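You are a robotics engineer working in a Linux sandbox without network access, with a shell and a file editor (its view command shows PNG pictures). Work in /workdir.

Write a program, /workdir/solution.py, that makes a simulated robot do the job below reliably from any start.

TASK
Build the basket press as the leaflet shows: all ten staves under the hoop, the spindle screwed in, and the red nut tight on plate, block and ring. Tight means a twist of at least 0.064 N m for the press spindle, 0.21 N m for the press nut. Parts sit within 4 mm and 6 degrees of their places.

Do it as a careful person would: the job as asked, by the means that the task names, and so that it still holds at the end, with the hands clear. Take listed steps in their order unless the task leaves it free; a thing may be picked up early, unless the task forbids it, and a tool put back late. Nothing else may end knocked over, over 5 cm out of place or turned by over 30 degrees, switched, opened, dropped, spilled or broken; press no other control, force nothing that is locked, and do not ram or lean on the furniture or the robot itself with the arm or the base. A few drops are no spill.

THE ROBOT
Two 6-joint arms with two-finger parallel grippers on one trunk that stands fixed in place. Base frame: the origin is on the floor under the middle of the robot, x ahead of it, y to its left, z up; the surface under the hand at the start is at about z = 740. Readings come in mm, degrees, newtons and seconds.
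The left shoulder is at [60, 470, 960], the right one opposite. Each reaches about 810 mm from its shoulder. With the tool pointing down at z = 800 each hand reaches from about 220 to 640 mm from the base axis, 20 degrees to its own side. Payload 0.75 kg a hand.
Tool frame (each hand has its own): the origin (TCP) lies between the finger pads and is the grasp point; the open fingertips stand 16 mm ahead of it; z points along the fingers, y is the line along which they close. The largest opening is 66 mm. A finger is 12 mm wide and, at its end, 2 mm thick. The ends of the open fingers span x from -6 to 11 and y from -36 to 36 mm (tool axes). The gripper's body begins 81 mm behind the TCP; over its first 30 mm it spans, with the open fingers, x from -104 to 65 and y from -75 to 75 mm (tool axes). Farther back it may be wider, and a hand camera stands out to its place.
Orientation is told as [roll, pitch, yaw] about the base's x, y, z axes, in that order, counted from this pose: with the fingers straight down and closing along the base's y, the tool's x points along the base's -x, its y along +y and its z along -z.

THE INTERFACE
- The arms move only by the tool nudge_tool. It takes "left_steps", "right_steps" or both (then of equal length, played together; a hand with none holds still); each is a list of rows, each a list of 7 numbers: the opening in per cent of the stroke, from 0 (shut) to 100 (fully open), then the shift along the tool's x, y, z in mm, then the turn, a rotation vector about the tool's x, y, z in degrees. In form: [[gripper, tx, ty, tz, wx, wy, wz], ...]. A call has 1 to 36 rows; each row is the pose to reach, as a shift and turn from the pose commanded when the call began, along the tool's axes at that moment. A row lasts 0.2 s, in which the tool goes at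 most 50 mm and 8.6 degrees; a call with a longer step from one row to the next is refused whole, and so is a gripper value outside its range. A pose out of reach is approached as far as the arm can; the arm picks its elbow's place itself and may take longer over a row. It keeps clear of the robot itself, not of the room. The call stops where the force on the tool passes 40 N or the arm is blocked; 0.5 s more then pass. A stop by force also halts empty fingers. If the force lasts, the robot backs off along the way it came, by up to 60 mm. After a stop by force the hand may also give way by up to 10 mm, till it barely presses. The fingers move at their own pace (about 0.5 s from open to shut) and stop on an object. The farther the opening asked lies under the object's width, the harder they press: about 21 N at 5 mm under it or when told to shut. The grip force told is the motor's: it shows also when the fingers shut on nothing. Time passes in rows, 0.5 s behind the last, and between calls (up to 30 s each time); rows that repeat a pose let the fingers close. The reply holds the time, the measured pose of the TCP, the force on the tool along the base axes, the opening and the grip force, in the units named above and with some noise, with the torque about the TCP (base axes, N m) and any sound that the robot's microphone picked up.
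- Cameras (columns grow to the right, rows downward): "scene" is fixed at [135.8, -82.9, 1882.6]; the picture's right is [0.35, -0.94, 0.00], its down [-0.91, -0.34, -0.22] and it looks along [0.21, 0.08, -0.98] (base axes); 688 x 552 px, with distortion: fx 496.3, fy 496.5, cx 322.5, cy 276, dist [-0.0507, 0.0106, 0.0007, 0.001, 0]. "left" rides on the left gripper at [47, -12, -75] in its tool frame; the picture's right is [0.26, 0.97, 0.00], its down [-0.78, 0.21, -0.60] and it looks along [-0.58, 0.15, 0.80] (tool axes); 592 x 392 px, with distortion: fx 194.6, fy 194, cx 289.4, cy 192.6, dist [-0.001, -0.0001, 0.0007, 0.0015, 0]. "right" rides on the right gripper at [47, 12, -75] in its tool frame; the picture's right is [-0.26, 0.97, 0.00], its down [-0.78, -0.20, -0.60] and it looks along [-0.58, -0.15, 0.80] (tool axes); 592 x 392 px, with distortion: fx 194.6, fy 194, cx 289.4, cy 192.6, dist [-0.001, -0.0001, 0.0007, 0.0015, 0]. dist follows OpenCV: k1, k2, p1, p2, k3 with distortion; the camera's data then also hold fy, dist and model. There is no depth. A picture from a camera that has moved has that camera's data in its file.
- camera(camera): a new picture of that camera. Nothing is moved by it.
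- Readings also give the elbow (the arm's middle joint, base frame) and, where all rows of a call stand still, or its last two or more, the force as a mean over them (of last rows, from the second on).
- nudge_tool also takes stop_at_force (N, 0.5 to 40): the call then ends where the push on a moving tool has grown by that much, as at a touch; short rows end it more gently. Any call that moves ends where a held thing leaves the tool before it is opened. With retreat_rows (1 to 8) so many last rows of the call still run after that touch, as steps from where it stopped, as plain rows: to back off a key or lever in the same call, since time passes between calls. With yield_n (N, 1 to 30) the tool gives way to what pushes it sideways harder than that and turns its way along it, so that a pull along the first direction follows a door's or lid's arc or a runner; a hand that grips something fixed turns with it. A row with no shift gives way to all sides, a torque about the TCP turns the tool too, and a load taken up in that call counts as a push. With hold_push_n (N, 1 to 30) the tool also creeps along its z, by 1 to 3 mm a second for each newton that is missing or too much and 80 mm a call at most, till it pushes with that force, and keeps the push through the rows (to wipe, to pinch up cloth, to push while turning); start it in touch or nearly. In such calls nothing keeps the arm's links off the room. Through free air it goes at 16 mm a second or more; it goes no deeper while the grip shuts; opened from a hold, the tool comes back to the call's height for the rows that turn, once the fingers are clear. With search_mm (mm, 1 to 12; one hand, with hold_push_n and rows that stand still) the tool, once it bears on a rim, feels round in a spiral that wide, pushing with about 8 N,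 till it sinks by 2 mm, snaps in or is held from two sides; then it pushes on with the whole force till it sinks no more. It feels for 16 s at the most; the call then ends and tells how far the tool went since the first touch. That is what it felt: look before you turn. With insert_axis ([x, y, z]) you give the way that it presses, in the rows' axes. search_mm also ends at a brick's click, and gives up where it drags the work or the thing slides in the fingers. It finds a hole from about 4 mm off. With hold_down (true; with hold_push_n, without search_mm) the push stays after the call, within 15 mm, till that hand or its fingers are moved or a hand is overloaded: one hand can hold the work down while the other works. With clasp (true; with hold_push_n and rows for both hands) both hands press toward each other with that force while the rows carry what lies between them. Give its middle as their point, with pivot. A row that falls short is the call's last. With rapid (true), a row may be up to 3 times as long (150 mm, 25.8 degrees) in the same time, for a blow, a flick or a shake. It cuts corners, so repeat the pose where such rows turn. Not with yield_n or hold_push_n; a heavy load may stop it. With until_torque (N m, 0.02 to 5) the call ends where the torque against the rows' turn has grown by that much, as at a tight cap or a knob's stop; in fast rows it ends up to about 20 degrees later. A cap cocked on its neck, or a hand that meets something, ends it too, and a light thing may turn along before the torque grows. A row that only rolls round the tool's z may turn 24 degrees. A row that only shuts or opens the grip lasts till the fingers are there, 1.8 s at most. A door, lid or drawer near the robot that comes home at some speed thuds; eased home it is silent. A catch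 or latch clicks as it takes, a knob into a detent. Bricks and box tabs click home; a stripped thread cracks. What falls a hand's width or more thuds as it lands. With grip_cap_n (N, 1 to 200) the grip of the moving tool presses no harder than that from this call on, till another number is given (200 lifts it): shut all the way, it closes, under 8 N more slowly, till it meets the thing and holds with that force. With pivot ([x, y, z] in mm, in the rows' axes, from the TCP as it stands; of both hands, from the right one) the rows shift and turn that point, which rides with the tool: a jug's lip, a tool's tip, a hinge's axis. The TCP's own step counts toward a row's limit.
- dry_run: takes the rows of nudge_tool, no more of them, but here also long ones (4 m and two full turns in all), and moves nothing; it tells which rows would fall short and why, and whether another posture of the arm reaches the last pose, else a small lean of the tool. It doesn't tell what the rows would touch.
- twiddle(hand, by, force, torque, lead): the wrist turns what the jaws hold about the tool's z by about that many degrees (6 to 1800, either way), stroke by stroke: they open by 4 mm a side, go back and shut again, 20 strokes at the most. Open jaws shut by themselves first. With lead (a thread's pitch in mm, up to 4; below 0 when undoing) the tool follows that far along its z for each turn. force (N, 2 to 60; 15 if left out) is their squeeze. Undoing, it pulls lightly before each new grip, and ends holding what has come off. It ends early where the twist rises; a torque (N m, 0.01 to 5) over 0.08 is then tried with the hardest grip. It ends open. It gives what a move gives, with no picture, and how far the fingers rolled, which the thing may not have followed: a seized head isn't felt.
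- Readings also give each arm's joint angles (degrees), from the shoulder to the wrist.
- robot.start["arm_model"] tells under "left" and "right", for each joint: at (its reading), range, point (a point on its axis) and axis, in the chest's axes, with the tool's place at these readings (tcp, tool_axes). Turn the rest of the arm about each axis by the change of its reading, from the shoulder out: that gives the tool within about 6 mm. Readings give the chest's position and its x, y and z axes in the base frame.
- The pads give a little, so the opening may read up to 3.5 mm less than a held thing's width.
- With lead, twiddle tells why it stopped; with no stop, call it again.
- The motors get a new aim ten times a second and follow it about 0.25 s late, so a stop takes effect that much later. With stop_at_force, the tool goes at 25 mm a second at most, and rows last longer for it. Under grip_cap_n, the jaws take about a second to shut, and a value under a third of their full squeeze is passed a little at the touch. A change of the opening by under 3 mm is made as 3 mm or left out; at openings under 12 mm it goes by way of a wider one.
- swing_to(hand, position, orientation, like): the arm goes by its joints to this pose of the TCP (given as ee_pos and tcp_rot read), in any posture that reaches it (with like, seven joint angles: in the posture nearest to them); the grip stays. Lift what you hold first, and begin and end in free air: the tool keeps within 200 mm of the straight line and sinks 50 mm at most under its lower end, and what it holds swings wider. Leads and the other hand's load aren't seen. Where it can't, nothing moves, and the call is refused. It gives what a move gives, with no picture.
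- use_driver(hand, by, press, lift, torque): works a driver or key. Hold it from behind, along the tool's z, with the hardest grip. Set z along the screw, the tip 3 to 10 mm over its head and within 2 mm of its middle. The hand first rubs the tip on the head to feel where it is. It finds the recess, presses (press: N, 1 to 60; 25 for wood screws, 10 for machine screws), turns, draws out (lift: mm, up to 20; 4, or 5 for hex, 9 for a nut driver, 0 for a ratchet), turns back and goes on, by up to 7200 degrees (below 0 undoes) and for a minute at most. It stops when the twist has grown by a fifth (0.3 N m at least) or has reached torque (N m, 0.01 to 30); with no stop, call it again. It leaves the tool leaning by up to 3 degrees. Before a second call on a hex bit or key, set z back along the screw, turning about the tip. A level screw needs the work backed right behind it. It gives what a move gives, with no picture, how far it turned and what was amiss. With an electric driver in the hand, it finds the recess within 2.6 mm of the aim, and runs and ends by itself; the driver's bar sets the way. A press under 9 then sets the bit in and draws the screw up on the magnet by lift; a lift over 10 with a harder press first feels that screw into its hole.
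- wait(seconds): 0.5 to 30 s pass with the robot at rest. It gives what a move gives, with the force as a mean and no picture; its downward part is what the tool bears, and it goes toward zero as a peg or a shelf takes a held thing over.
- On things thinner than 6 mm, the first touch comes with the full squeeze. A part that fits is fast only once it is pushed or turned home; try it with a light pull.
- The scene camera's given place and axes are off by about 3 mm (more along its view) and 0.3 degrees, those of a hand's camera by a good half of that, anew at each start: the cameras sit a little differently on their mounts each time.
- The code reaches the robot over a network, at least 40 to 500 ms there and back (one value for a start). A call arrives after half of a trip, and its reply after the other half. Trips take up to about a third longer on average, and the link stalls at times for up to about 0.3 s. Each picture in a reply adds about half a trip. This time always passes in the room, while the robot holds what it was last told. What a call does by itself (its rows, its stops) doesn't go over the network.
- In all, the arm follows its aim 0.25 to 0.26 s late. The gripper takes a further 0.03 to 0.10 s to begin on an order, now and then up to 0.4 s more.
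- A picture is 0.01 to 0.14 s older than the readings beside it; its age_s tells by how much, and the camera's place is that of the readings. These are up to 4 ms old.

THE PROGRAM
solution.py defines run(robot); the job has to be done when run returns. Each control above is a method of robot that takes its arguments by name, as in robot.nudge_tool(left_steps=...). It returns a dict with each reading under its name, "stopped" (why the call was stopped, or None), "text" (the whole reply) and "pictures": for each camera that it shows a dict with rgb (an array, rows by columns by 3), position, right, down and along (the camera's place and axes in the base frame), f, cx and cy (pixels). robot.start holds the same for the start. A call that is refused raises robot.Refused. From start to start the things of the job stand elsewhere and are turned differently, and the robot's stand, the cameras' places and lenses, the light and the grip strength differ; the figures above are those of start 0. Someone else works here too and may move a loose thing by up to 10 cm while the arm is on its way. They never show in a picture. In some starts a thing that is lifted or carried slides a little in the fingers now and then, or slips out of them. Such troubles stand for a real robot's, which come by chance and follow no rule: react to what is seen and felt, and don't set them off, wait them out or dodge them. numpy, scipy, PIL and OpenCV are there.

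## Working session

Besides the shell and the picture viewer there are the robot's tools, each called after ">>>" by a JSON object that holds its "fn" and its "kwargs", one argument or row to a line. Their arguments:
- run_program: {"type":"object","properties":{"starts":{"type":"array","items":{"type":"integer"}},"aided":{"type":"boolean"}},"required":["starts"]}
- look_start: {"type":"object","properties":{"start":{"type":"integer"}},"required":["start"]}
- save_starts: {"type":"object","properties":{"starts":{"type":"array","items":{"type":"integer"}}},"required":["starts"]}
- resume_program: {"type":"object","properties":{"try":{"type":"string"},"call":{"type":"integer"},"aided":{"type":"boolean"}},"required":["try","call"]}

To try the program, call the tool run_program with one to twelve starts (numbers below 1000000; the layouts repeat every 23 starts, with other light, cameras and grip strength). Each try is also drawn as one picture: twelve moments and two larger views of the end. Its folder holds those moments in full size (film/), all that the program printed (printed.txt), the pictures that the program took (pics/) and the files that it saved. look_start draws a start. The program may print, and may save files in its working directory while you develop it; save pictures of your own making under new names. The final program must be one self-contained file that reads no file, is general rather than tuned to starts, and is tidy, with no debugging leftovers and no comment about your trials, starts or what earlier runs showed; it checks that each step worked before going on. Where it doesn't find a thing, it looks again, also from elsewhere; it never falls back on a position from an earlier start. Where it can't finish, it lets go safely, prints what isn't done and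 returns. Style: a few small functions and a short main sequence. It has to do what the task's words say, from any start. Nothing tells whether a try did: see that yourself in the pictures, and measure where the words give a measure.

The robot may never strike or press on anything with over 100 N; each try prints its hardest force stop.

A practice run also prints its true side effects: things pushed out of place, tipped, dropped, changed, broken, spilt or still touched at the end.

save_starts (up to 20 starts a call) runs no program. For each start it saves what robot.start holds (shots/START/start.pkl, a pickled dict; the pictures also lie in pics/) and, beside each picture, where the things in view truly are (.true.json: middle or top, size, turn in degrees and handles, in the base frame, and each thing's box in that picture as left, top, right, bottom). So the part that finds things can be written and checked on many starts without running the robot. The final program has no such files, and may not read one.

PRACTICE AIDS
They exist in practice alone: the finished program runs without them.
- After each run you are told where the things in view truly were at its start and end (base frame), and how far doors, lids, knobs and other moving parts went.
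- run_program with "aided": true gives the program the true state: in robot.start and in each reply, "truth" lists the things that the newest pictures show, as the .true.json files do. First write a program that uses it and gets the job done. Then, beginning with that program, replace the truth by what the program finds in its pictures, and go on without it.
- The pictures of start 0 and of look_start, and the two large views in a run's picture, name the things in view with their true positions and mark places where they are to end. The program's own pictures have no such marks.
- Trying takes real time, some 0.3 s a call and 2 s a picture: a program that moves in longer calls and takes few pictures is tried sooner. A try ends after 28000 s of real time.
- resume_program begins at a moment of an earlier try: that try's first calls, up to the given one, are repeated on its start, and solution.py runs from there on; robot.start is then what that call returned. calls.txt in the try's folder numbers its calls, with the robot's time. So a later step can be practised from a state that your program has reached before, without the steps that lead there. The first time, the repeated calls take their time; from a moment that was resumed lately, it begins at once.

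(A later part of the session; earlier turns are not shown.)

```bash
cd /workdir; wc -l src/*; cat src/g_recover.py src/f_fallen.py
```

```text
   225 src/a_geometry.py
    90 src/b_models.py
   381 src/c_vision.py
   204 src/d_robot.py
   324 src/e_plan.py
    58 src/e_travel.py
   127 src/f_fallen.py
   173 src/f_survey.py
   257 src/g_handle.py
   127 src/g_install.py
   135 src/g_recover.py
    62 src/g_shove.py
   187 src/h_screw.py
   135 src/i_main.py
  2485 total
# ---------------------------------------------------------------- after a mishap

ON_HOOP = radians(24)             # the lean of a spindle that has toppled inside the basket
LYING, LEANING = (2.5, 2.5, .5, .3, .3, 2), (2, 2, 3, 2, 2, 8)      # how far off a first find of a fallen part may be
PROOF = {'stave': (.68, .55), 'spindle': (.6, .48), 'nut': (.47,)}  # what ends a first and a second search


def lose(thing):
    if thing.lost_at is None:
        thing.lost_at = np.r_[thing.middle()[:2], TABLE + 40]
    thing.put(NOWHERE, ON_TABLE)


def let_go(cell, arm):
    """Opens the fingers a little and draws them out. Where a part that they held has got to is not known."""
    if arm.held:
        lose(arm.held)
    arm.held = None
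    if arm.opening == 0:
        arm.grip(arm.width + 10)
    leave(cell, arm)


def put_away(cell, arm):
    """Sets down what the hand holds in the easiest free place, else where it belongs, else by feel on the table."""
    thing, own = arm.held, [] if isinstance(cell.work.seat, Offer) else [cell.work.seat]

    def effort(seat):
        return best_end(cell, arm, seat).cost + 10 * (seat.parent is cell.the('base'))

    with suppress(Trouble):
        show(cell, arm)
    for seat in sorted(stopovers(cell, thing.kind), key=effort)[:2] + own:
        with suppress(Trouble):
            if arm.held and arm.width > EMPTY:
                place(cell, arm, seat)
    if arm.held and arm.width > EMPTY:
        tool = overturned(thing.kind) @ thing.grip.tool if thing.grip.tool[2, 2] > 0 else thing.grip.tool
        ends = [best_end(cell, arm, seat, tool) for seat in table_spots(cell, thing.kind)]
        if not any(end.poses for end in ends):
            raise Trouble(f'no room to put the {thing.kind} down')
        low, high = min(ends, key=lambda end: end.cost).poses
        approach(cell, arm, high, 12)
        descend(arm, (low @ thing.local())[:3, 3] - 12 * UP, TABLE + 20)


def free_hands(cell):
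    for arm in sorted(cell.arms, key=lambda arm: arm.held is not None):
        if arm.held and arm.width > EMPTY and (isinstance(cell.work.seat, Offer) or not cell.work.seat.under(arm.held)):
            put_away(cell, arm)
        let_go(cell, arm)


def resting_places(cell, thing, seat, views):
    """Where a lost part may be, as arguments of put: in a seat close by, or, if it is long, anyhow."""
    winged = thing.kind == 'nut'
    sigma = np.multiply(IN_SEAT[thing.kind], (1, 1, 30, 3, 1, 20) if winged else (1, 1, 5, 3, 1, 1))
    for spot in [seat] + stopovers(cell, thing.kind):
        if spot.parent and norm((spot.pose()[:3, 3] - thing.lost_at)[:2]) < 60:
            for angle in radians(range(0, 180, 20 if winged else 180)):
                thing.depth = spot.mouth
                yield spot.local @ flat(0, 0, 0, angle), sigma, spot.parent
    floor = cell.the('base').pose() @ flat(0, 0, FLOOR - 3)
    if thing.kind == 'spindle' and norm((floor[:3, 3] - thing.lost_at)[:2]) < 60:
        for T in (floor @ flat(0, 0, 0, angle) @ pose(rot(1, ON_HOOP)) for angle in evenly(24)):
            yield T, (1.5, 4, 3, 4, 4, .1), None, T @ pose(p=(0, 0, 112))
    if thing.kind in FALLEN_GRIPS:
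        thing.put(NOWHERE, ON_TABLE)
        for T in islice(toppled(cell, thing, views), 6):
            yield T @ pose(p=-thing.body.middle), LYING, None, pose(p=T[:3, 3])
            if .1 < abs(T[2, 2]) < .98:
                yield T @ pose(p=-thing.body.middle), LEANING, None, T


def redness(views, points):
    """The share of these points that look red in pictures that have just been fitted."""
    colours = np.vstack([view.sample(view.project(points, view.last.eye)[None])[0] for view in views])
    return np.mean(colours[:, 0] > 1.4 * colours[:, 1])


def search(cell, thing, seat):
    """Looks for a lost part around the place where it was last, then around the likeliest. Returns the pictures."""
    views, target = [], thing.lost_at
    for needed in PROOF.get(thing.kind, [.55]):
        views += look_around(cell, target)
        share = guess(views, thing, resting_places(cell, thing, seat, views))
        if thing.kind == 'nut' and share > 0:     # the edges of what lies under it are easily taken for its own
            share = redness([view for view in views if view.fit([thing], 1)], tf(thing.pose(), thing.body.cloud))
        say('  searched %.2f' % share, thing.parent and thing.parent.kind, thing.middle(), thing.pose()[2, :3], truth(cell, thing))  #dbg
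        if share > needed:
            if thing.kind == 'spindle' and abs(thing.pose()[2, 2]) < .5:
                tell_ends(views, thing)
            thing.lost_at, thing.depth = None, thing.depth if thing.parent else 0
            return views
        target = thing.middle() if share > SEEN else target
        lose(thing)
    if thing.kind not in FALLEN_GRIPS:
        survey(cell, [thing])
        thing.lost_at, thing.depth = None, 0
    return views


def knocked_over(cell, thing, views):
    """The staves that a part has struck out of the rack as it fell."""
    racked = [t for t in cell.every('stave') if t.parent is cell.the('rack') and thing.parent is None]
    return [t for t in racked if norm(t.middle() - thing.middle()) < 130 and fit_all(views, [t]) < SEEN - .1]


def tell_sides(cell, nut):
    """Of the two ways up that the nut may stand, takes that in which its wings cover most red in new pictures."""
    views = [view for view in look_around(cell, nut.middle()) if view.fit([nut], .3)]
    wings, other = nut.body.cloud[abs(nut.body.cloud[:, 0]) > 18], nut.pose() @ overturned('nut')
    if views and redness(views, tf(other, wings)) > redness(views, tf(nut.pose(), wings)) + .03:
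        nut.put(other, ON_TABLE)


def recover(cell):
    """Frees the hands, and makes sure where the part in work is and what it stands in."""
    free_hands(cell)
    if cell.work:
        thing, seat = cell.work
        if thing.lost_at is None:
            stand = thing.parent or thing
            views = inspect(cell, [thing, stand])
            if stand.kind not in ('base', *FALLEN_GRIPS) and refit(views, cell.kit(stand), [stand]) < SEEN + .1:
                survey(cell, [stand])
            elif refit(views, [thing], [thing]) < SEEN + .1:
                lose(thing)
        if thing.lost_at is not None:
            for other in knocked_over(cell, thing, search(cell, thing, seat)):
                lose(other)
                search(cell, other, seat)
        if thing.kind == 'nut' and thing.parent is None:
            tell_sides(cell, thing)
        cell.work = None
# ---------------------------------------------------------------- finding a long part that has fallen

SCATTER = 230.                    # how far from the hand a part may come to rest


def edge_field(image):
    """The edges of an image as doubled directions: complex numbers of a size up to 1."""
    image = np.log(image.clip(0) + 12)
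    slope = cv2.Sobel(image, -1, 1, 0) - 1j * cv2.Sobel(image, -1, 0, 1)
    return ((slope ** 2).sum(2) / ((abs(slope) ** 2).sum(2) + .25)).astype(np.complex64)


class Clue:
    """The sharp edges in a picture that neither the known things nor the leaflet's drawings account for."""

    def __init__(self, view, things, leaflet):
        self.view, self.eye, screens = view, view.eye(), view.occluders()
        if view.fit(things, commit=False):
            self.eye = view.last.eye
        field, known = edge_field(view.image + 40), np.zeros((*view.image.shape[:2], 2), np.float32)
        field = gaussian_filter(field, .6) - gaussian_filter(field, 2.5)
        for a, middle, b in np.vstack([view.visible(thing, self.eye, screens)[1] for thing in things]):
            way = -2 * heading((b - a)[::-1])
            cv2.line(known, *np.rint([2 * a - middle, 2 * b - middle]).astype(int), (cos(way), sin(way)), 2)
        alike = (field * (known @ [1, 1j])).real.clip(0) / (abs(field) + 1e-6)
        field *= (1 - alike ** 2) / (gaussian_filter(abs(field), 5) + .06)
        rays = view.rays(np.argwhere(np.ones(field.shape))[:, ::-1].astype(float))
        back = inv(leaflet.pose()) @ self.eye
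        field[leaflet.body.solids[0].hides(back[:3, 3], tf(back, 2000 * rays), 4).reshape(field.shape)] = 0
        self.field = np.pad(field[1:-1, 1:-1], 1)

    def support(self, points, directions):
        """How well it shows edges that pass these points in these directions; a mean over each row."""
        uv = self.view.project(points, self.eye)
        way = np.angle((self.view.project(points + directions, self.eye) - uv) @ [1j, 1])
        column, row = np.moveaxis(np.rint(uv).clip(0, np.array(self.field.shape[::-1]) - 1).astype(int), -1, 0)
        return (self.field[row, column] * np.exp(-2j * way)).real.clip(-1, 1).mean(-1)

    def lines(self, length, near):
        """For each straight edge in the picture, the places in space (pairs of ends) where it may lie."""
        heights = TABLE + np.array([h for h in product(np.arange(2, 175, 3.5), repeat=2) if min(h) < 80])
        for segment in cv2.createLineSegmentDetector(quant=1).detect(self.view.image[..., 1].astype(np.uint8))[0]:
            rays = self.view.rays(segment.reshape(2, 2)) @ self.eye[:3, :3].T
            ends = self.eye[:3, 3] + rays * ((heights - self.eye[2, 3]) / np.minimum(rays[:, 2], -.01))[..., None]
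            span, away = norm(ends[:, 1] - ends[:, 0], axis=1), norm((ends.mean(1) - near)[:, :2], axis=1)
            ends = ends[(span > .3 * length) & (span < 1.1 * length) & (away < SCATTER)]
            if len(ends) and norm(segment[0, :2] - segment[0, 2:]) > 12 and line_support([self], ends[:1]) > .2:
                yield ends


def line_support(clues, ends):
    points = np.linspace(ends[:, 0], ends[:, 1], 11, axis=1)[:, 1:-1]
    return sum(clue.support(points, .01 * np.diff(ends, axis=1)) for clue in clues)


def rested(T, body):
    """The pose of a body's middle, foot downmost, set square and down on the table where it nearly is so."""
    T = T @ pose(rot(0, pi * (T[2, 2] < 0)))
    up = T[2, :3] * (abs(T[2, :3]) > (.2, .2, .07))
    T = T @ twist(np.r_[0, 0, 0, np.cross(unit(up), T[2, :3])])
    floating = tf(T, body.cloud - body.middle)[:, 2].min() - TABLE
    return shifted(T, -floating * (floating < 4) * UP)


def likeliest(clues, size, turns, middles, count):
    """Of these poses of a bar of that size, the few whose edges show best and that can be at rest, with their merit."""
    sides = list(product((-.5, .5), (-.5, .5), np.linspace(-.44, .44, 7)))
    ends = list(product((-.25, .25), (-.5, .5), (-.48, .48)))
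    axes, directions = turns.as_matrix().swapaxes(1, 2), np.array([UP] * len(sides) + [(1, 0, 0)] * len(ends))
    points = (np.array(sides + ends) * size) @ axes + middles[:, None]
    up, floating = axes[..., 2], points[..., 2].min(1) - TABLE
    unrest = .4 * abs(up[:, 0] * up[:, 1]) + .4 * np.minimum(abs(up[:, 2]), .1)
    unrest += .01 * np.minimum(abs(floating), 4 - floating.clip(None, 0))
    merit = np.mean([clue.support(points, directions @ axes) for clue in clues], axis=0) - unrest
    order = np.argsort(-merit)[:count]
    return merit[order], turns[order], middles[order]


def rough_places(clues, size, near):
    """For each of the best straight edges in the pictures, the likeliest pose of a bar that has it for an edge."""
    corners, lines = np.tile(np.multiply([(-.5, -.5, 0)] * 2 + [(-.5, .5, 0)] * 2, size), (24, 1)), []
    for ends in (ends for clue in clues for ends in clue.lines(size[2], near)):
        merit = line_support(clues, ends) * norm(ends[:, 1] - ends[:, 0], axis=1) ** .5
        lines += [(merit[i], ends[i]) for i in np.argsort(-merit)[:2]]
    for _, (a, b) in sorted(lines, key=lambda line: -line[0])[:200]:
        way = unit(b - a)
        rolls = Rotation.from_euler('zyz', [(r, np.arccos(way[2]), heading(way)) for r in evenly(24) for _ in range(4)])
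        middles = np.tile([a + way * size[2] / 2, b - way * size[2] / 2], (48, 1))
        yield likeliest(clues, size, rolls, middles + rolls.apply(corners), 1)


def toppled(cell, thing, views):
    """Poses of its middle in which a long part that is lost may lie, lean or stand, the likeliest first."""
    others, size = [t for t in cell.landmarks() if t is not thing], thing.body.high - thing.body.low
    clues, rng, tried = [Clue(view, others, cell.the('leaflet')) for view in views], np.random.default_rng(0), []
    solids = [(t.body, t.pose()) for t in others] + cell.fences
    for merit, turns, middles in sorted(rough_places(clues, size, thing.lost_at), key=lambda place: -place[0][0]):
        T = pose(turns[0].as_matrix(), middles[0]) @ pose(p=-thing.body.middle)
        if len(tried) < 40 and all(body.distance(tf(inv(at) @ T, thing.body.cloud), 1) > -6 for body, at in solids):
            for spread in (2, 1.5, 1, .7, .5):
                i = rng.integers(len(turns), size=150)
                shift, turn = np.hsplit(spread * rng.normal(size=(150, 6)) * (1, 1, 3, .02, .02, .12), 2)
                turns, middles = turns[i] * Rotation.from_rotvec(turn), middles[i] + turns[i].apply(shift)
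                merit, turns, middles = likeliest(clues, size, turns, middles, 5)
            tried.append((merit[0], pose(turns[0].as_matrix(), middles[0])))
    tried.sort(key=lambda entry: -entry[0])
    for i, (merit, T) in enumerate(tried):
        if all(norm(T[:3, 3] - better[:3, 3]) > 6 for _, better in tried[:i]):
            thing.merit = merit  #dbg
            yield rested(T, thing.body)


def tell_ends(views, spindle):
    """Of the two ways round that the spindle may lie, takes that in which the stub at its foot shows best."""
    eyes = [(view, view.last.eye) for view in views if view.fit([spindle], commit=False)]

    def sharpness(rest):
        spindle.rest, total = rest, 0
        for view, eye in eyes:
            middles, uv = view.visible(spindle, eye, view.occluders())
            stub = uv[tf(inv(spindle.pose()), middles)[:, 2] < 9.5]
            if len(stub):
                step = view.contrast(stub, normals(stub), 1)[1][:, 1:-1].max(1)
                total += np.mean(step / (step + 4))
        return total

    spindle.rest = max([spindle.rest, spindle.rest @ pose(rot(0, pi), 2 * spindle.body.middle)], key=sharpness)
```

```bash
cd /workdir; cat src/b_models.py src/c_vision.py
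```

```text
# ---------------------------------------------------------------- the parts (origin: middle of the foot)

TABLE = 740.
FLOOR, COLLAR = 42., 60.          # heights above the table of the base's floor and of its pocket mouths
POCKETS = [flat(0, 0, 0, radians(a)) @ flat(56.6, 0, FLOOR, pi / 2) for a in range(0, 360, 36)]
SLOTS = [flat(x, y, 10) for y in (-40, 40) for x in (-84, -42, 0, 42, 84)]


def outline(xs, ys, z, T=np.eye(4)):
    corners = tf(T, [(xs[0], ys[0], z), (xs[1], ys[0], z), (xs[1], ys[1], z), (xs[0], ys[1], z)])
    return [corners[[i - 1, i]] for i in range(4)]


def base_body():
    marks = outline((-85.5, -72.1), (-27.9, 27.9), FLOOR)
    for pocket in POCKETS:
        marks += outline((-15.07, 15.07), (-6.45, 6.45), COLLAR - FLOOR, pocket)
    return Body(Tube(92, 0, FLOOR, rims=[(5, FLOOR)], sides=False),
                Tube(100, 30, 58.5, 94.2, rims=[(100, 58.5), (94.2, 58.5)], sides=False),
                Tube(69, FLOOR, COLLAR, 47.5, rims=[], sides=False),
                Hull(list(product((-118, -90), (-5, 5), (33, 51))), marks),
                *[box((85, 110), (-13, 13), (0, 10), T=flat(0, 0, 0, radians(a))) for a in (0, 120, 240)])


def rack_body():
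    dividers = [[(x + d, y - 5.8, 28), (x + d, y + 5.8, 28)]
                for x, d, y in product((-63, -21, 21, 63), (-6, 6), (-40, 40))]
    return Body(Hull(list(product((-112, 112), (-65, 65), (0, 9))), dividers), box((-112, 112), (-65, 65), (0, 10), 0),
                *[box((-107.5, 107.5), (y - 4.1, y + 4.1), (10, 28), 0) for y in (-50, -30, 30, 50)])


def stave_body():
    loops = [outline((-14 + d, 14 - d), (-5 + d, 5 - d), z) for d, z in ((2.3, 0), (.15, 2.8), (.15, 97.2), (2.3, 100))]
    uprights = [np.array([low[0], high[0]]) for low, high in zip(loops[1], loops[2])]
    return Body(Hull(np.vstack(sum(loops, [])), sum(loops, uprights)))


def nut_body():
    across = pose(rot(1, pi / 2), (0, 0, 17.5))
    wings = [Tube(5, a, b, rims=[], T=across) for a, b in ((-40, -15), (15, 40))]
    balls = [Tube(7.3, a, b, rims=[], sides=False, T=across) for a, b in ((-53, -39), (39, 53))]
    return Body(Tube(15, 0, 26, 7, rims=[(14.7, .3), (15, 24.5), (13.6, 26), (7, 26)]), *wings, *balls)


def leaflet_body(left=208):
    face = np.array([(0, left, 0), (0, -208, 0), (145, -208, 265), (145, left, 265)])
    return Body(Hull(np.r_[face, face * (0, 1, 0) + (200, 0, 0)], [face[[i - 1, i]] for i in range(4)]))


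BODIES = {
    'base': base_body(),
    'leaflet': leaflet_body(),
    'rack': rack_body(),
    'stave': stave_body(),
    'hoop': Body(Tube(68.2, 0, 19, 64.5, rims=[(68.1, 1), (68.1, 19)]),
                 Tube(68.2, 15, 19, 52.4, rims=[(52.4, 19)], sides=False)),
    'holder': Body(box((-31.5, 31.5), (-31.5, 31.5), (0, 6), 0),
                   Tube(19.5, 6, 40, 8.5, rims=[(19.5, 6), (19.5, 40), (8.5, 40)])),
    'spindle': Body(Tube(4, 0, 9, rims=[(4, 0)]), Tube(6.85, 9, 72, rims=[(6.85, 9)]), Tube(6.6, 72, 142, rims=[]),
                    Tube(5, 142, 146, rims=[(4.5, 146)], sides=False)),
    'plate': Body(Tube(46, 0, 12, 7.5, rims=[(46, 0), (46, 12)]),
                  Tube(20.8, 12, 88, 7.5, rims=[(20.8, 12), (20.8, 86), (18.8, 88), (7.3, 88)])),
    'block': Body(Tube(26, 0, 22, 7.6, rims=[(25.6, .3), (25.4, 21.6), (8.3, 21.6)])),
    'ring': Body(Tube(18, 0, 10, 7.8, rims=[(17.8, .2), (17.6, 9.8), (9.8, 10), (7.8, 1)])),
    'nut': nut_body(),
}

# ---------------------------------------------------------------- the robot's shape

PAD, TIP = (-4, 10), 16           # the ends of the fingers along the tool's x and z
PADS = pose(p=(3, 0, 8))          # the middle of the patch that holds a part
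FINGER = np.array([*product(PAD, (0, 2.5), [TIP + .5]), (21, 2, -38), (21, 19, -38),
                   *product((-23, 24), (2, 26), [-57])])
PALM = Body(box((-28, 28), (-78, 78), (-102, -69)), box((-109, -25), (-27, 27), (-135, -77)),
            box((25, 69), (-34, 34), (-108, -68)), box((-32, 32), (-40, 40), (-225, -100)))
FOREARM = Body(box((-32, 32), (-36, 36), (-20, 300)))
UPPER_ARM = Body(box((-35, 75), (-45, 45), (0, 330)))
STAND = Body(box((0, 178), (-600, 600), (TABLE, 838))), np.eye(4)


@lru_cache(None)
def fingers(opening):
    knuckle = np.array(list(product((-25, 29), (2, 27), (-70, -48))))
    return Body(*[Hull((part + (0, opening / 2, 0)) * (1, s, 1)) for part in (FINGER, knuckle) for s in (1, -1)])


def arm_bodies(side, q, opening, tool=None):
    chain = frames(side, q)
    tool = chain[-1] if tool is None else tool
    return [(fingers(round(opening)), tool), (PALM, tool), (FOREARM, chain[2]), (UPPER_ARM, chain[1])]
# ---------------------------------------------------------------- what is known, and how well

NOWHERE = flat(5000, 0, TABLE)
SEEN = .45                        # the share of a thing's edges that proves it to be there

# How far things may be off: mm along x, y, z, and degrees about them.
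ON_TABLE, IN_HAND = (2.5, 2.5, .1, .05, .05, 2), (1.2, .3, 1.2, .5, 1.5, .5)
IN_SEAT = defaultdict(lambda: (.4, .4, .1, .2, .2, .3), stave=(.3, .3, .1, .8, .3, .4), hoop=(2, 2, .1, .2, .2, .3))


def adjoint(T):
    """Turns a small motion given in the frame T into one about the base's origin."""
    R = T[:3, :3]
    return np.block([[R, np.cross(T[:3, 3], R.T).T], [np.zeros((3, 3)), R]])


class Belief:
    """Mean and covariance of all the small errors."""

    def __init__(self):
        self.x, self.P = np.zeros(0), np.zeros((0, 0))

    def add(self, size):
        self.x, self.P = np.pad(self.x, (0, size)), np.pad(self.P, (0, size))
        return np.arange(len(self.x) - size, len(self.x))

    def fade(self, index, sigma, keep=0.):
        """Keeps only that share of what was known of these errors."""
        factor = np.ones(len(self.x))
        factor[index] = keep
        self.x, self.P = self.x * factor, self.P * np.outer(factor, factor)
        self.loosen(index, np.sqrt(1 - keep ** 2) * sigma)

    def loosen(self, index, sigma):
        self.P = self.P.copy()
        self.P[index, index] += np.square(sigma)


class Frame:
    """A pose that is known up to a small error, alone or riding on a parent."""

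    def __init__(self, belief):
        self.belief, self.index = belief, belief.add(6)
        self.parent = self.pivot = self.rest = None

    def put(self, T, sigma, parent=None, pivot=None):
        """Sets the pose within the parent; sigma (mm, degrees) counts in the frame pivot."""
        self.parent, self.pivot = parent, T if pivot is None else pivot
        self.rest = inv(self.pivot) @ T
        self.belief.fade(self.index, np.r_[sigma[:3], radians(sigma[3:])])

    def local(self):
        return self.pivot @ twist(self.belief.x[self.index]) @ self.rest

    def pose(self):
        return self.parent.pose() @ self.local() if self.parent else self.local()

    def motion(self):
        """How this frame moves with each error."""
        M = self.parent.motion() if self.parent else np.zeros((6, len(self.belief.x)))
        M[:, self.index] += adjoint(self.pose() @ inv(self.rest))
        return M


class Thing(Frame):
    """Something on the table, in a hand, or standing by its depth in a parent thing."""

    def __init__(self, belief, kind):
        super().__init__(belief)
        self.kind, self.body, self.depth = kind, BODIES[kind], 0.
        self.grip = self.lost_at = None

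    def middle(self):
        return tf(self.pose(), self.body.middle)

    def upright(self):
        return abs(self.pose()[2, 2]) > .98

    def loosen(self, scale):
        """Allows for its having moved a little in the ways that its support lets it."""
        sigma = IN_HAND if isinstance(self.parent, Linkage) else IN_SEAT[self.kind] if self.parent else ON_TABLE
        self.belief.loosen(self.index, scale * np.r_[sigma[:3], radians(sigma[3:])])


class Linkage:
    """Where a hand truly is: joints have offsets, bend under load and have play."""
    SIGMA = radians([.4, .5, .6, 1.2, 2, 1.5, .2, .3, 8, 8, 25, .4, .4, .4])
    STRAY = np.r_[.5, .5, .5, radians([.25, .25, .3])]

    def __init__(self, belief, side, q):
        self.belief, self.side, self.q = belief, side, q
        self.index, self.stray = belief.add(14), belief.add(6)
        belief.fade(self.index, self.SIGMA)
        belief.fade(self.stray, self.STRAY)

    def note(self, q):
        self.belief.fade(self.stray, self.STRAY, np.exp(-norm(q - self.q) / .8))
        self.q = q

    def loosen(self, scale):
        """Allows for the hand having moved within the wrist's play."""
        self.belief.loosen(self.stray, scale * self.STRAY)

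    def doubt(self, q):
        """How unsure the hand's place is at these readings."""
        A = (jacobian(self.side, q) * np.c_[[1, 1, 1, 100, 100, 100]]) @ self.basis(q)
        return np.trace(A @ self.belief.P[np.ix_(self.index, self.index)] @ A.T) ** .5

    def basis(self, q):
        load = gravity_load(self.side, q)
        return np.c_[np.eye(6), np.diag(load)[:, 1:], np.diag(np.tanh(load / [1, 1, 1, .01, .01, .004]))[:, 3:]]

    def pose(self, q=None):
        q, x = self.q if q is None else q, self.belief.x
        wrist = pose(p=(0, 0, -HAND_LENGTH))
        return fk(self.side, q + self.basis(q) @ x[self.index]) @ wrist @ twist(x[self.stray]) @ inv(wrist)

    def motion(self):
        M = np.zeros((6, len(self.belief.x)))
        M[:, self.index] = jacobian(self.side, self.q, np.zeros(3)) @ self.basis(self.q)
        M[:, self.stray] = adjoint(self.pose() @ pose(p=(0, 0, -HAND_LENGTH)))
        return M

    def solve(self, T):
        """The joint readings at which the tool truly stands at T, or None."""
        q = ik(self.side, T @ inv(self.pose()) @ fk(self.side, self.q))
        q = ik(self.side, T) if q is None else q
        for _ in range(2):
            if q is not None:
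                q = ik(self.side, T @ inv(self.pose(q)) @ fk(self.side, q))
        return q if q is not None and (q > JOINT_LOW).all() and (q < JOINT_HIGH).all() else None

    def nearest(self, T):
        """As solve, but at the edge of the reach it lets the tool lean a little."""
        def miss(q):
            off = inv(T) @ self.pose(q)
            return np.r_[off[:3, 3], 30 * rotvec(off[:3, :3])]

        if (q := self.solve(T)) is not None:
            return q
        fit = least_squares(miss, self.q.clip(JOINT_LOW, JOINT_HIGH), bounds=(JOINT_LOW, JOINT_HIGH))
        return fit.x if norm(fit.fun) < 3 else None


# ---------------------------------------------------------------- pictures

def camera_pose(picture):
    axes = np.array([picture['right'], picture['down'], picture['along']]).T
    return pose(Rotation.from_matrix(axes).as_matrix(), picture['position'])


def normals(pieces):
    across = (pieces[:, 2] - pieces[:, 0])[:, ::-1] * [1, -1]
    return across / norm(across, axis=1, keepdims=True)


Fit = namedtuple('Fit', 'share count surprise uv normal offset found owner eye')


class View:
    """One picture, with the frame of its camera, the things about, and each arm's joints and opening."""

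    def __init__(self, picture, camera, things, stances):
        self.picture, self.camera, self.things, self.stances = picture, camera, things, stances
        self.last, self.tag = None, picture.get('tag', ('s', 0))  #dbg
        self.image = cv2.GaussianBlur(picture['rgb'].astype(np.float32), (0, 0), .6)

    def eye(self):
        link = self.camera.parent
        return link.pose(self.stances[link][0]) @ self.camera.local() if link else self.camera.pose()

    def occluders(self):
        found = [(thing.body, thing.pose(), thing) for thing in self.things]
        for link, (q, opening) in self.stances.items():
            bodies = arm_bodies(link.side, q, opening, link.pose(q))
            found += [(body, T, link) for body, T in bodies[:1 if link is self.camera.parent else None]]
        return found

    def project(self, points, C):
        p, local = self.picture, tf(inv(C), points)
        x, y = (np.where(local[..., 2] > 1, local[..., i] / np.maximum(local[..., 2], 1), 9) for i in (0, 1))
        k1, k2, p1, p2, _ = p['dist']
        r = np.minimum(x * x + y * y, 4)
        radial = 1 + k1 * r + k2 * r * r
        return np.stack([p['f'] * (x * radial + 2 * p1 * x * y + p2 * (r + 2 * x * x)) + p['cx'],
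                         p['fy'] * (y * radial + p1 * (r + 2 * y * y) + 2 * p2 * x * y) + p['cy']], -1)

    def rays(self, uv):
        """The directions, in the camera's frame, in which these pixels look."""
        p = self.picture
        lens = np.array([[p['f'], 0, p['cx']], [0, p['fy'], p['cy']], [0, 0, 1]])
        return np.c_[cv2.undistortPoints(uv[:, None], lens, np.array(p['dist']))[:, 0], np.ones(len(uv))]

    def inside(self, uv, margin=3):
        return ((uv > margin) & (uv < np.array(self.image.shape[1::-1]) - 1 - margin)).all(-1)

    def sample(self, uv):
        maps = uv.reshape(len(uv), -1, 2).astype(np.float32)
        colours = cv2.remap(self.image, maps, None, cv2.INTER_CUBIC, borderMode=cv2.BORDER_REPLICATE)
        return colours.reshape(*uv.shape[:-1], -1)

    def pieces(self, body, T, C, length=7):
        """Short pieces of the edges that the body doesn't hide itself: three points each, in its frame."""
        eye, out = tf(inv(T), C[:3, 3]), [np.zeros((0, 3, 3))]
        for line in (line for solid in body.solids for line in solid.edges(eye)):
            line = np.linspace(*line, 13) if len(line) == 2 else line
            uv = self.project(tf(T, line), C)
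            shown = self.inside(uv, -60)
            run = np.cumsum([0, *norm(np.diff(uv, axis=0), axis=1) * (shown[1:] & shown[:-1])])
            if run[-1] > 2:
                n = int(np.clip(run[-1] / length + .5, 1, 60))
                at = (np.arange(n)[:, None] + .5) / n * run[-1] + np.array([-.28, 0, .28]) * min(run[-1] / n, 10)
                out.append(np.stack([np.interp(at, run, line[:, i]) for i in range(3)], -1))
        out = np.vstack(out)
        return out[~np.any([s.hides(eye, out[:, 1], -.6) for s in body.solids], axis=0)]

    def in_sight(self, points, C, screens):
        eye, seen = C[:3, 3], self.inside(self.project(points, C))
        for body, T, owner in screens:
            ray, to = points - eye, tf(T, body.middle) - eye
            along = (ray @ to / (ray * ray).sum(1)).clip(0, 1)
            near = seen & (norm(along[:, None] * ray - to, axis=1) < body.radius + 2)
            if near.any():
                pad = .8 if isinstance(owner, Linkage) else -.3
                hidden = [s.hides(tf(inv(T), eye), tf(inv(T), points[near]), pad) for s in body.solids]
                seen[near] = ~np.any(hidden, axis=0)
        return seen

    def visible(self, thing, C, screens):
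        """The middles and the pixels of the thing's pieces that nothing hides."""
        T = thing.pose()
        points = tf(T, self.pieces(thing.body, T, C))
        uv = self.project(points, C)
        length = norm(uv[:, 2] - uv[:, 0], axis=1)
        keep = self.in_sight(points[:, 1], C, [s for s in screens if s[2] is not thing]) & (length < 10)
        return points[keep, 1], uv[keep]

    def edgelets(self, things):
        """Pixels, normals, sensitivity to every error, scale (px per mm) and owner of the visible pieces."""
        C, moved, screens, out = self.camera.pose(), self.camera.motion(), self.occluders(), []
        for k, thing in enumerate(things):
            middle, uv = self.visible(thing, C, screens)
            normal = normals(uv)
            pull = ((self.project(middle[:, None] + .01 * np.eye(3), C) - uv[:, 1:2]) * normal[:, None]).sum(2) / .01
            H = np.c_[pull, np.cross(middle, pull)] @ (thing.motion() - moved)
            out.append((uv, normal, H, norm(pull, axis=1), np.full(len(uv), k)))
        return [np.concatenate(column) for column in zip(*out)]

    def contrast(self, uv, normal, reach):
        """Offsets across each piece, and the colour step there as a multiple of the least that counts."""
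        s = np.arange(-reach - .5, reach + .6, .5)
        colour = self.sample(uv[:, :, None] + s[:, None] * normal[:, None, None]).mean(1)
        return s[1:-1], norm(colour[:, 2:] - colour[:, :-2], axis=2) / (3 + .025 * colour[:, 1:-1].mean(2))

    def search(self, uv, normal, A, rng):
        """The errors, in units of sigma, under which the most pieces fall on edges."""
        power, V = np.linalg.eigh(A.T @ A / len(A))
        wide = power > max([.06, *power[-9:-8]])
        if not wide.any():
            return np.zeros(A.shape[1])
        B, V = A @ V[:, wide], V[:, wide].T
        reach = int(np.clip(3.5 * np.percentile(norm(B, axis=1), 90), 3, 40))
        step = self.contrast(uv, normal, reach)[1]
        step = step / (step + 2.5)
        step = (step - cv2.blur(step, (17, 1))).astype(np.float32)
        rows, pixel = np.arange(len(A)), 1 / np.sqrt(power[wide])
        swarm = np.r_[np.zeros((1, len(V))), rng.normal(size=(2500, len(V))) * 1.3]
        for blur, kept in ((1.2, 60), (1, 30), (.7, 15), (.4, 8), (.2, 1)):
            at = np.rint(2 * (swarm @ B.T + reach)).astype(int).clip(0, 4 * reach)
            score = cv2.GaussianBlur(step, (11, 1), 2 * blur)[rows, at].sum(1) - .2 * (swarm ** 2).sum(1)
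            best = swarm[np.argsort(-score)[:kept]]
            jitter = np.minimum(pixel * 1.2 * blur, .5)
            swarm = np.r_[best, best[rng.integers(kept, size=700)] + rng.normal(size=(700, len(V))) * jitter]
        return best[0] @ V

    def peaks(self, uv, normal):
        """For each piece the offset and strength of the nearest edge."""
        s, step = self.contrast(uv, normal, 3)
        before, here, after = step[:, :-2], step[:, 1:-1], step[:, 2:]
        merit = np.where((here >= before) & (here > after), np.sqrt(here) * np.exp(-s[1:-1] ** 2 / 3), 0)
        rows, i = np.arange(len(uv)), merit.argmax(1)
        a, b, c = before[rows, i], here[rows, i], after[rows, i]
        return s[i + 1] + (.25 * (c - a) / np.maximum(2 * b - a - c, 1e-6)).clip(-.3, .3), b * (merit[rows, i] > 0)

    def fit(self, things, least=.5, commit=True):
        """Fits the things' edges. Returns the share of them found, and learns from them if that is enough."""
        link = self.camera.parent
        if link is None:
            return self.adjust(things, least, commit)
        now = link.q
        link.note(self.stances[link][0])
        share = self.adjust(things, least, commit)
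        link.note(now)
        return share

    def adjust(self, things, least, commit):
        belief = self.camera.belief
        self.last = None  #dbg
        start, rng = belief.x, np.random.default_rng(0)
        uv, normal, H, scale, owner = self.edgelets(things)
        if len(uv) < 6:
            return None
        used = np.flatnonzero(abs(H).max(0) > 1e-6)
        values, vectors = np.linalg.eigh(belief.P[np.ix_(used, used)] * np.outer(*[abs(H[:, used]).max(0)] * 2))
        vectors, values = vectors[:, values > 1e-6], values[values > 1e-6]
        root = belief.P[:, used] @ (abs(H[:, used]).max(0)[:, None] * vectors / np.sqrt(values))
        z = self.search(uv, normal, H @ root, rng)
        for _ in range(3):
            belief.x = start + root @ z
            uv, normal, H, scale, owner = self.edgelets(things)
            if len(uv) < 6:
                belief.x = start
                return None
            offset, strength = self.peaks(uv, normal)
            A, left, spread = H @ root, offset, np.hypot(.3, .2 * scale)
            wanted, trust = offset + A @ z, strength ** 2 / (strength ** 2 + 3) / (1.5 * spread) ** 2
            for _ in range(4):
                weight = trust / (1 + (left / (1.5 * spread)) ** 2) ** 2
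                information = np.eye(len(z)) + A.T @ (weight[:, None] * A)
                z = np.linalg.solve(information, A.T @ (weight * wanted))
                left = wanted - A @ z
        found = (strength > 1) & (abs(left) < 2 * spread)
        self.last = Fit(found.mean(), found.sum(), norm(z), uv[:, 1], normal, offset, found, owner, self.camera.pose())
        belief.x = start
        if found.mean() >= least and commit:
            belief.x = start + root @ z
            belief.P = belief.P - root @ (np.eye(len(z)) - np.linalg.inv(information)) @ root.T
        return found.mean()


def fit_all(views, things, least=.5):
    """Fits the things in several pictures, the clearest first. Returns the share of their edges found."""
    if len(views) > 2:
        scored = [(view.last.count * share ** 3, view) for view in views if (share := view.fit(things, commit=False))]
        views = [view for _, view in sorted(scored, key=lambda entry: -entry[0])]
    found = [view.last.found for view in views if view.fit(things, least) is not None]
    return sum(map(sum, found)) / (sum(map(len, found)) + 5)


def refit(views, things, loose):
    """As fit_all, but takes the loose frames to have moved where that explains clearly more edges."""
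    belief, best = things[0].belief, (-1,)
    x, P = belief.x, belief.P
    tried = []  #dbg
    for scale in (0, 2, 5) if loose else (0,):
        belief.x, belief.P = x, P
        for frame in loose:
            frame.loosen(scale)
        share = fit_all(views, things)
        tried.append('%.2f' % share)  #dbg
        if share > best[0] + .08:
            best = share, belief.x, belief.P
            tried[-1] += '*'  #dbg
        if best[0] > (.55 if scale else .72):
            break
    share, belief.x, belief.P = best
    say('    fit', things[0].kind, len(things), *tried, *[v.last and '%s%d:%.2f/%d' % (v.tag[0][0], v.tag[1], v.last.share, len(v.last.found)) for v in views])  #dbg
    return share


def guess(views, thing, places, enough=.72):
    """Tries the thing at each place (the arguments of put) and leaves it at the first of those that fit best.

    Returns the share of its edges found there.
    """
    belief, best = thing.belief, (-1, (NOWHERE, ON_TABLE), thing.belief.x, thing.belief.P)
    x, P = best[2:]
    tried = []  #dbg
    for place in places:
        belief.x, belief.P = x, P
        thing.put(*place)
        share = fit_all(views, [thing])
        tried.append('%.2f' % share + '*' * int(share > best[0] + .05))  #dbg
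        if share > best[0] + .05:
            best = share, place, belief.x, belief.P
        if share > enough:
            break
    thing.put(*best[1])
    belief.x, belief.P = best[2:]
    say('    guess', thing.kind, *tried)  #dbg
    return best[0]
```

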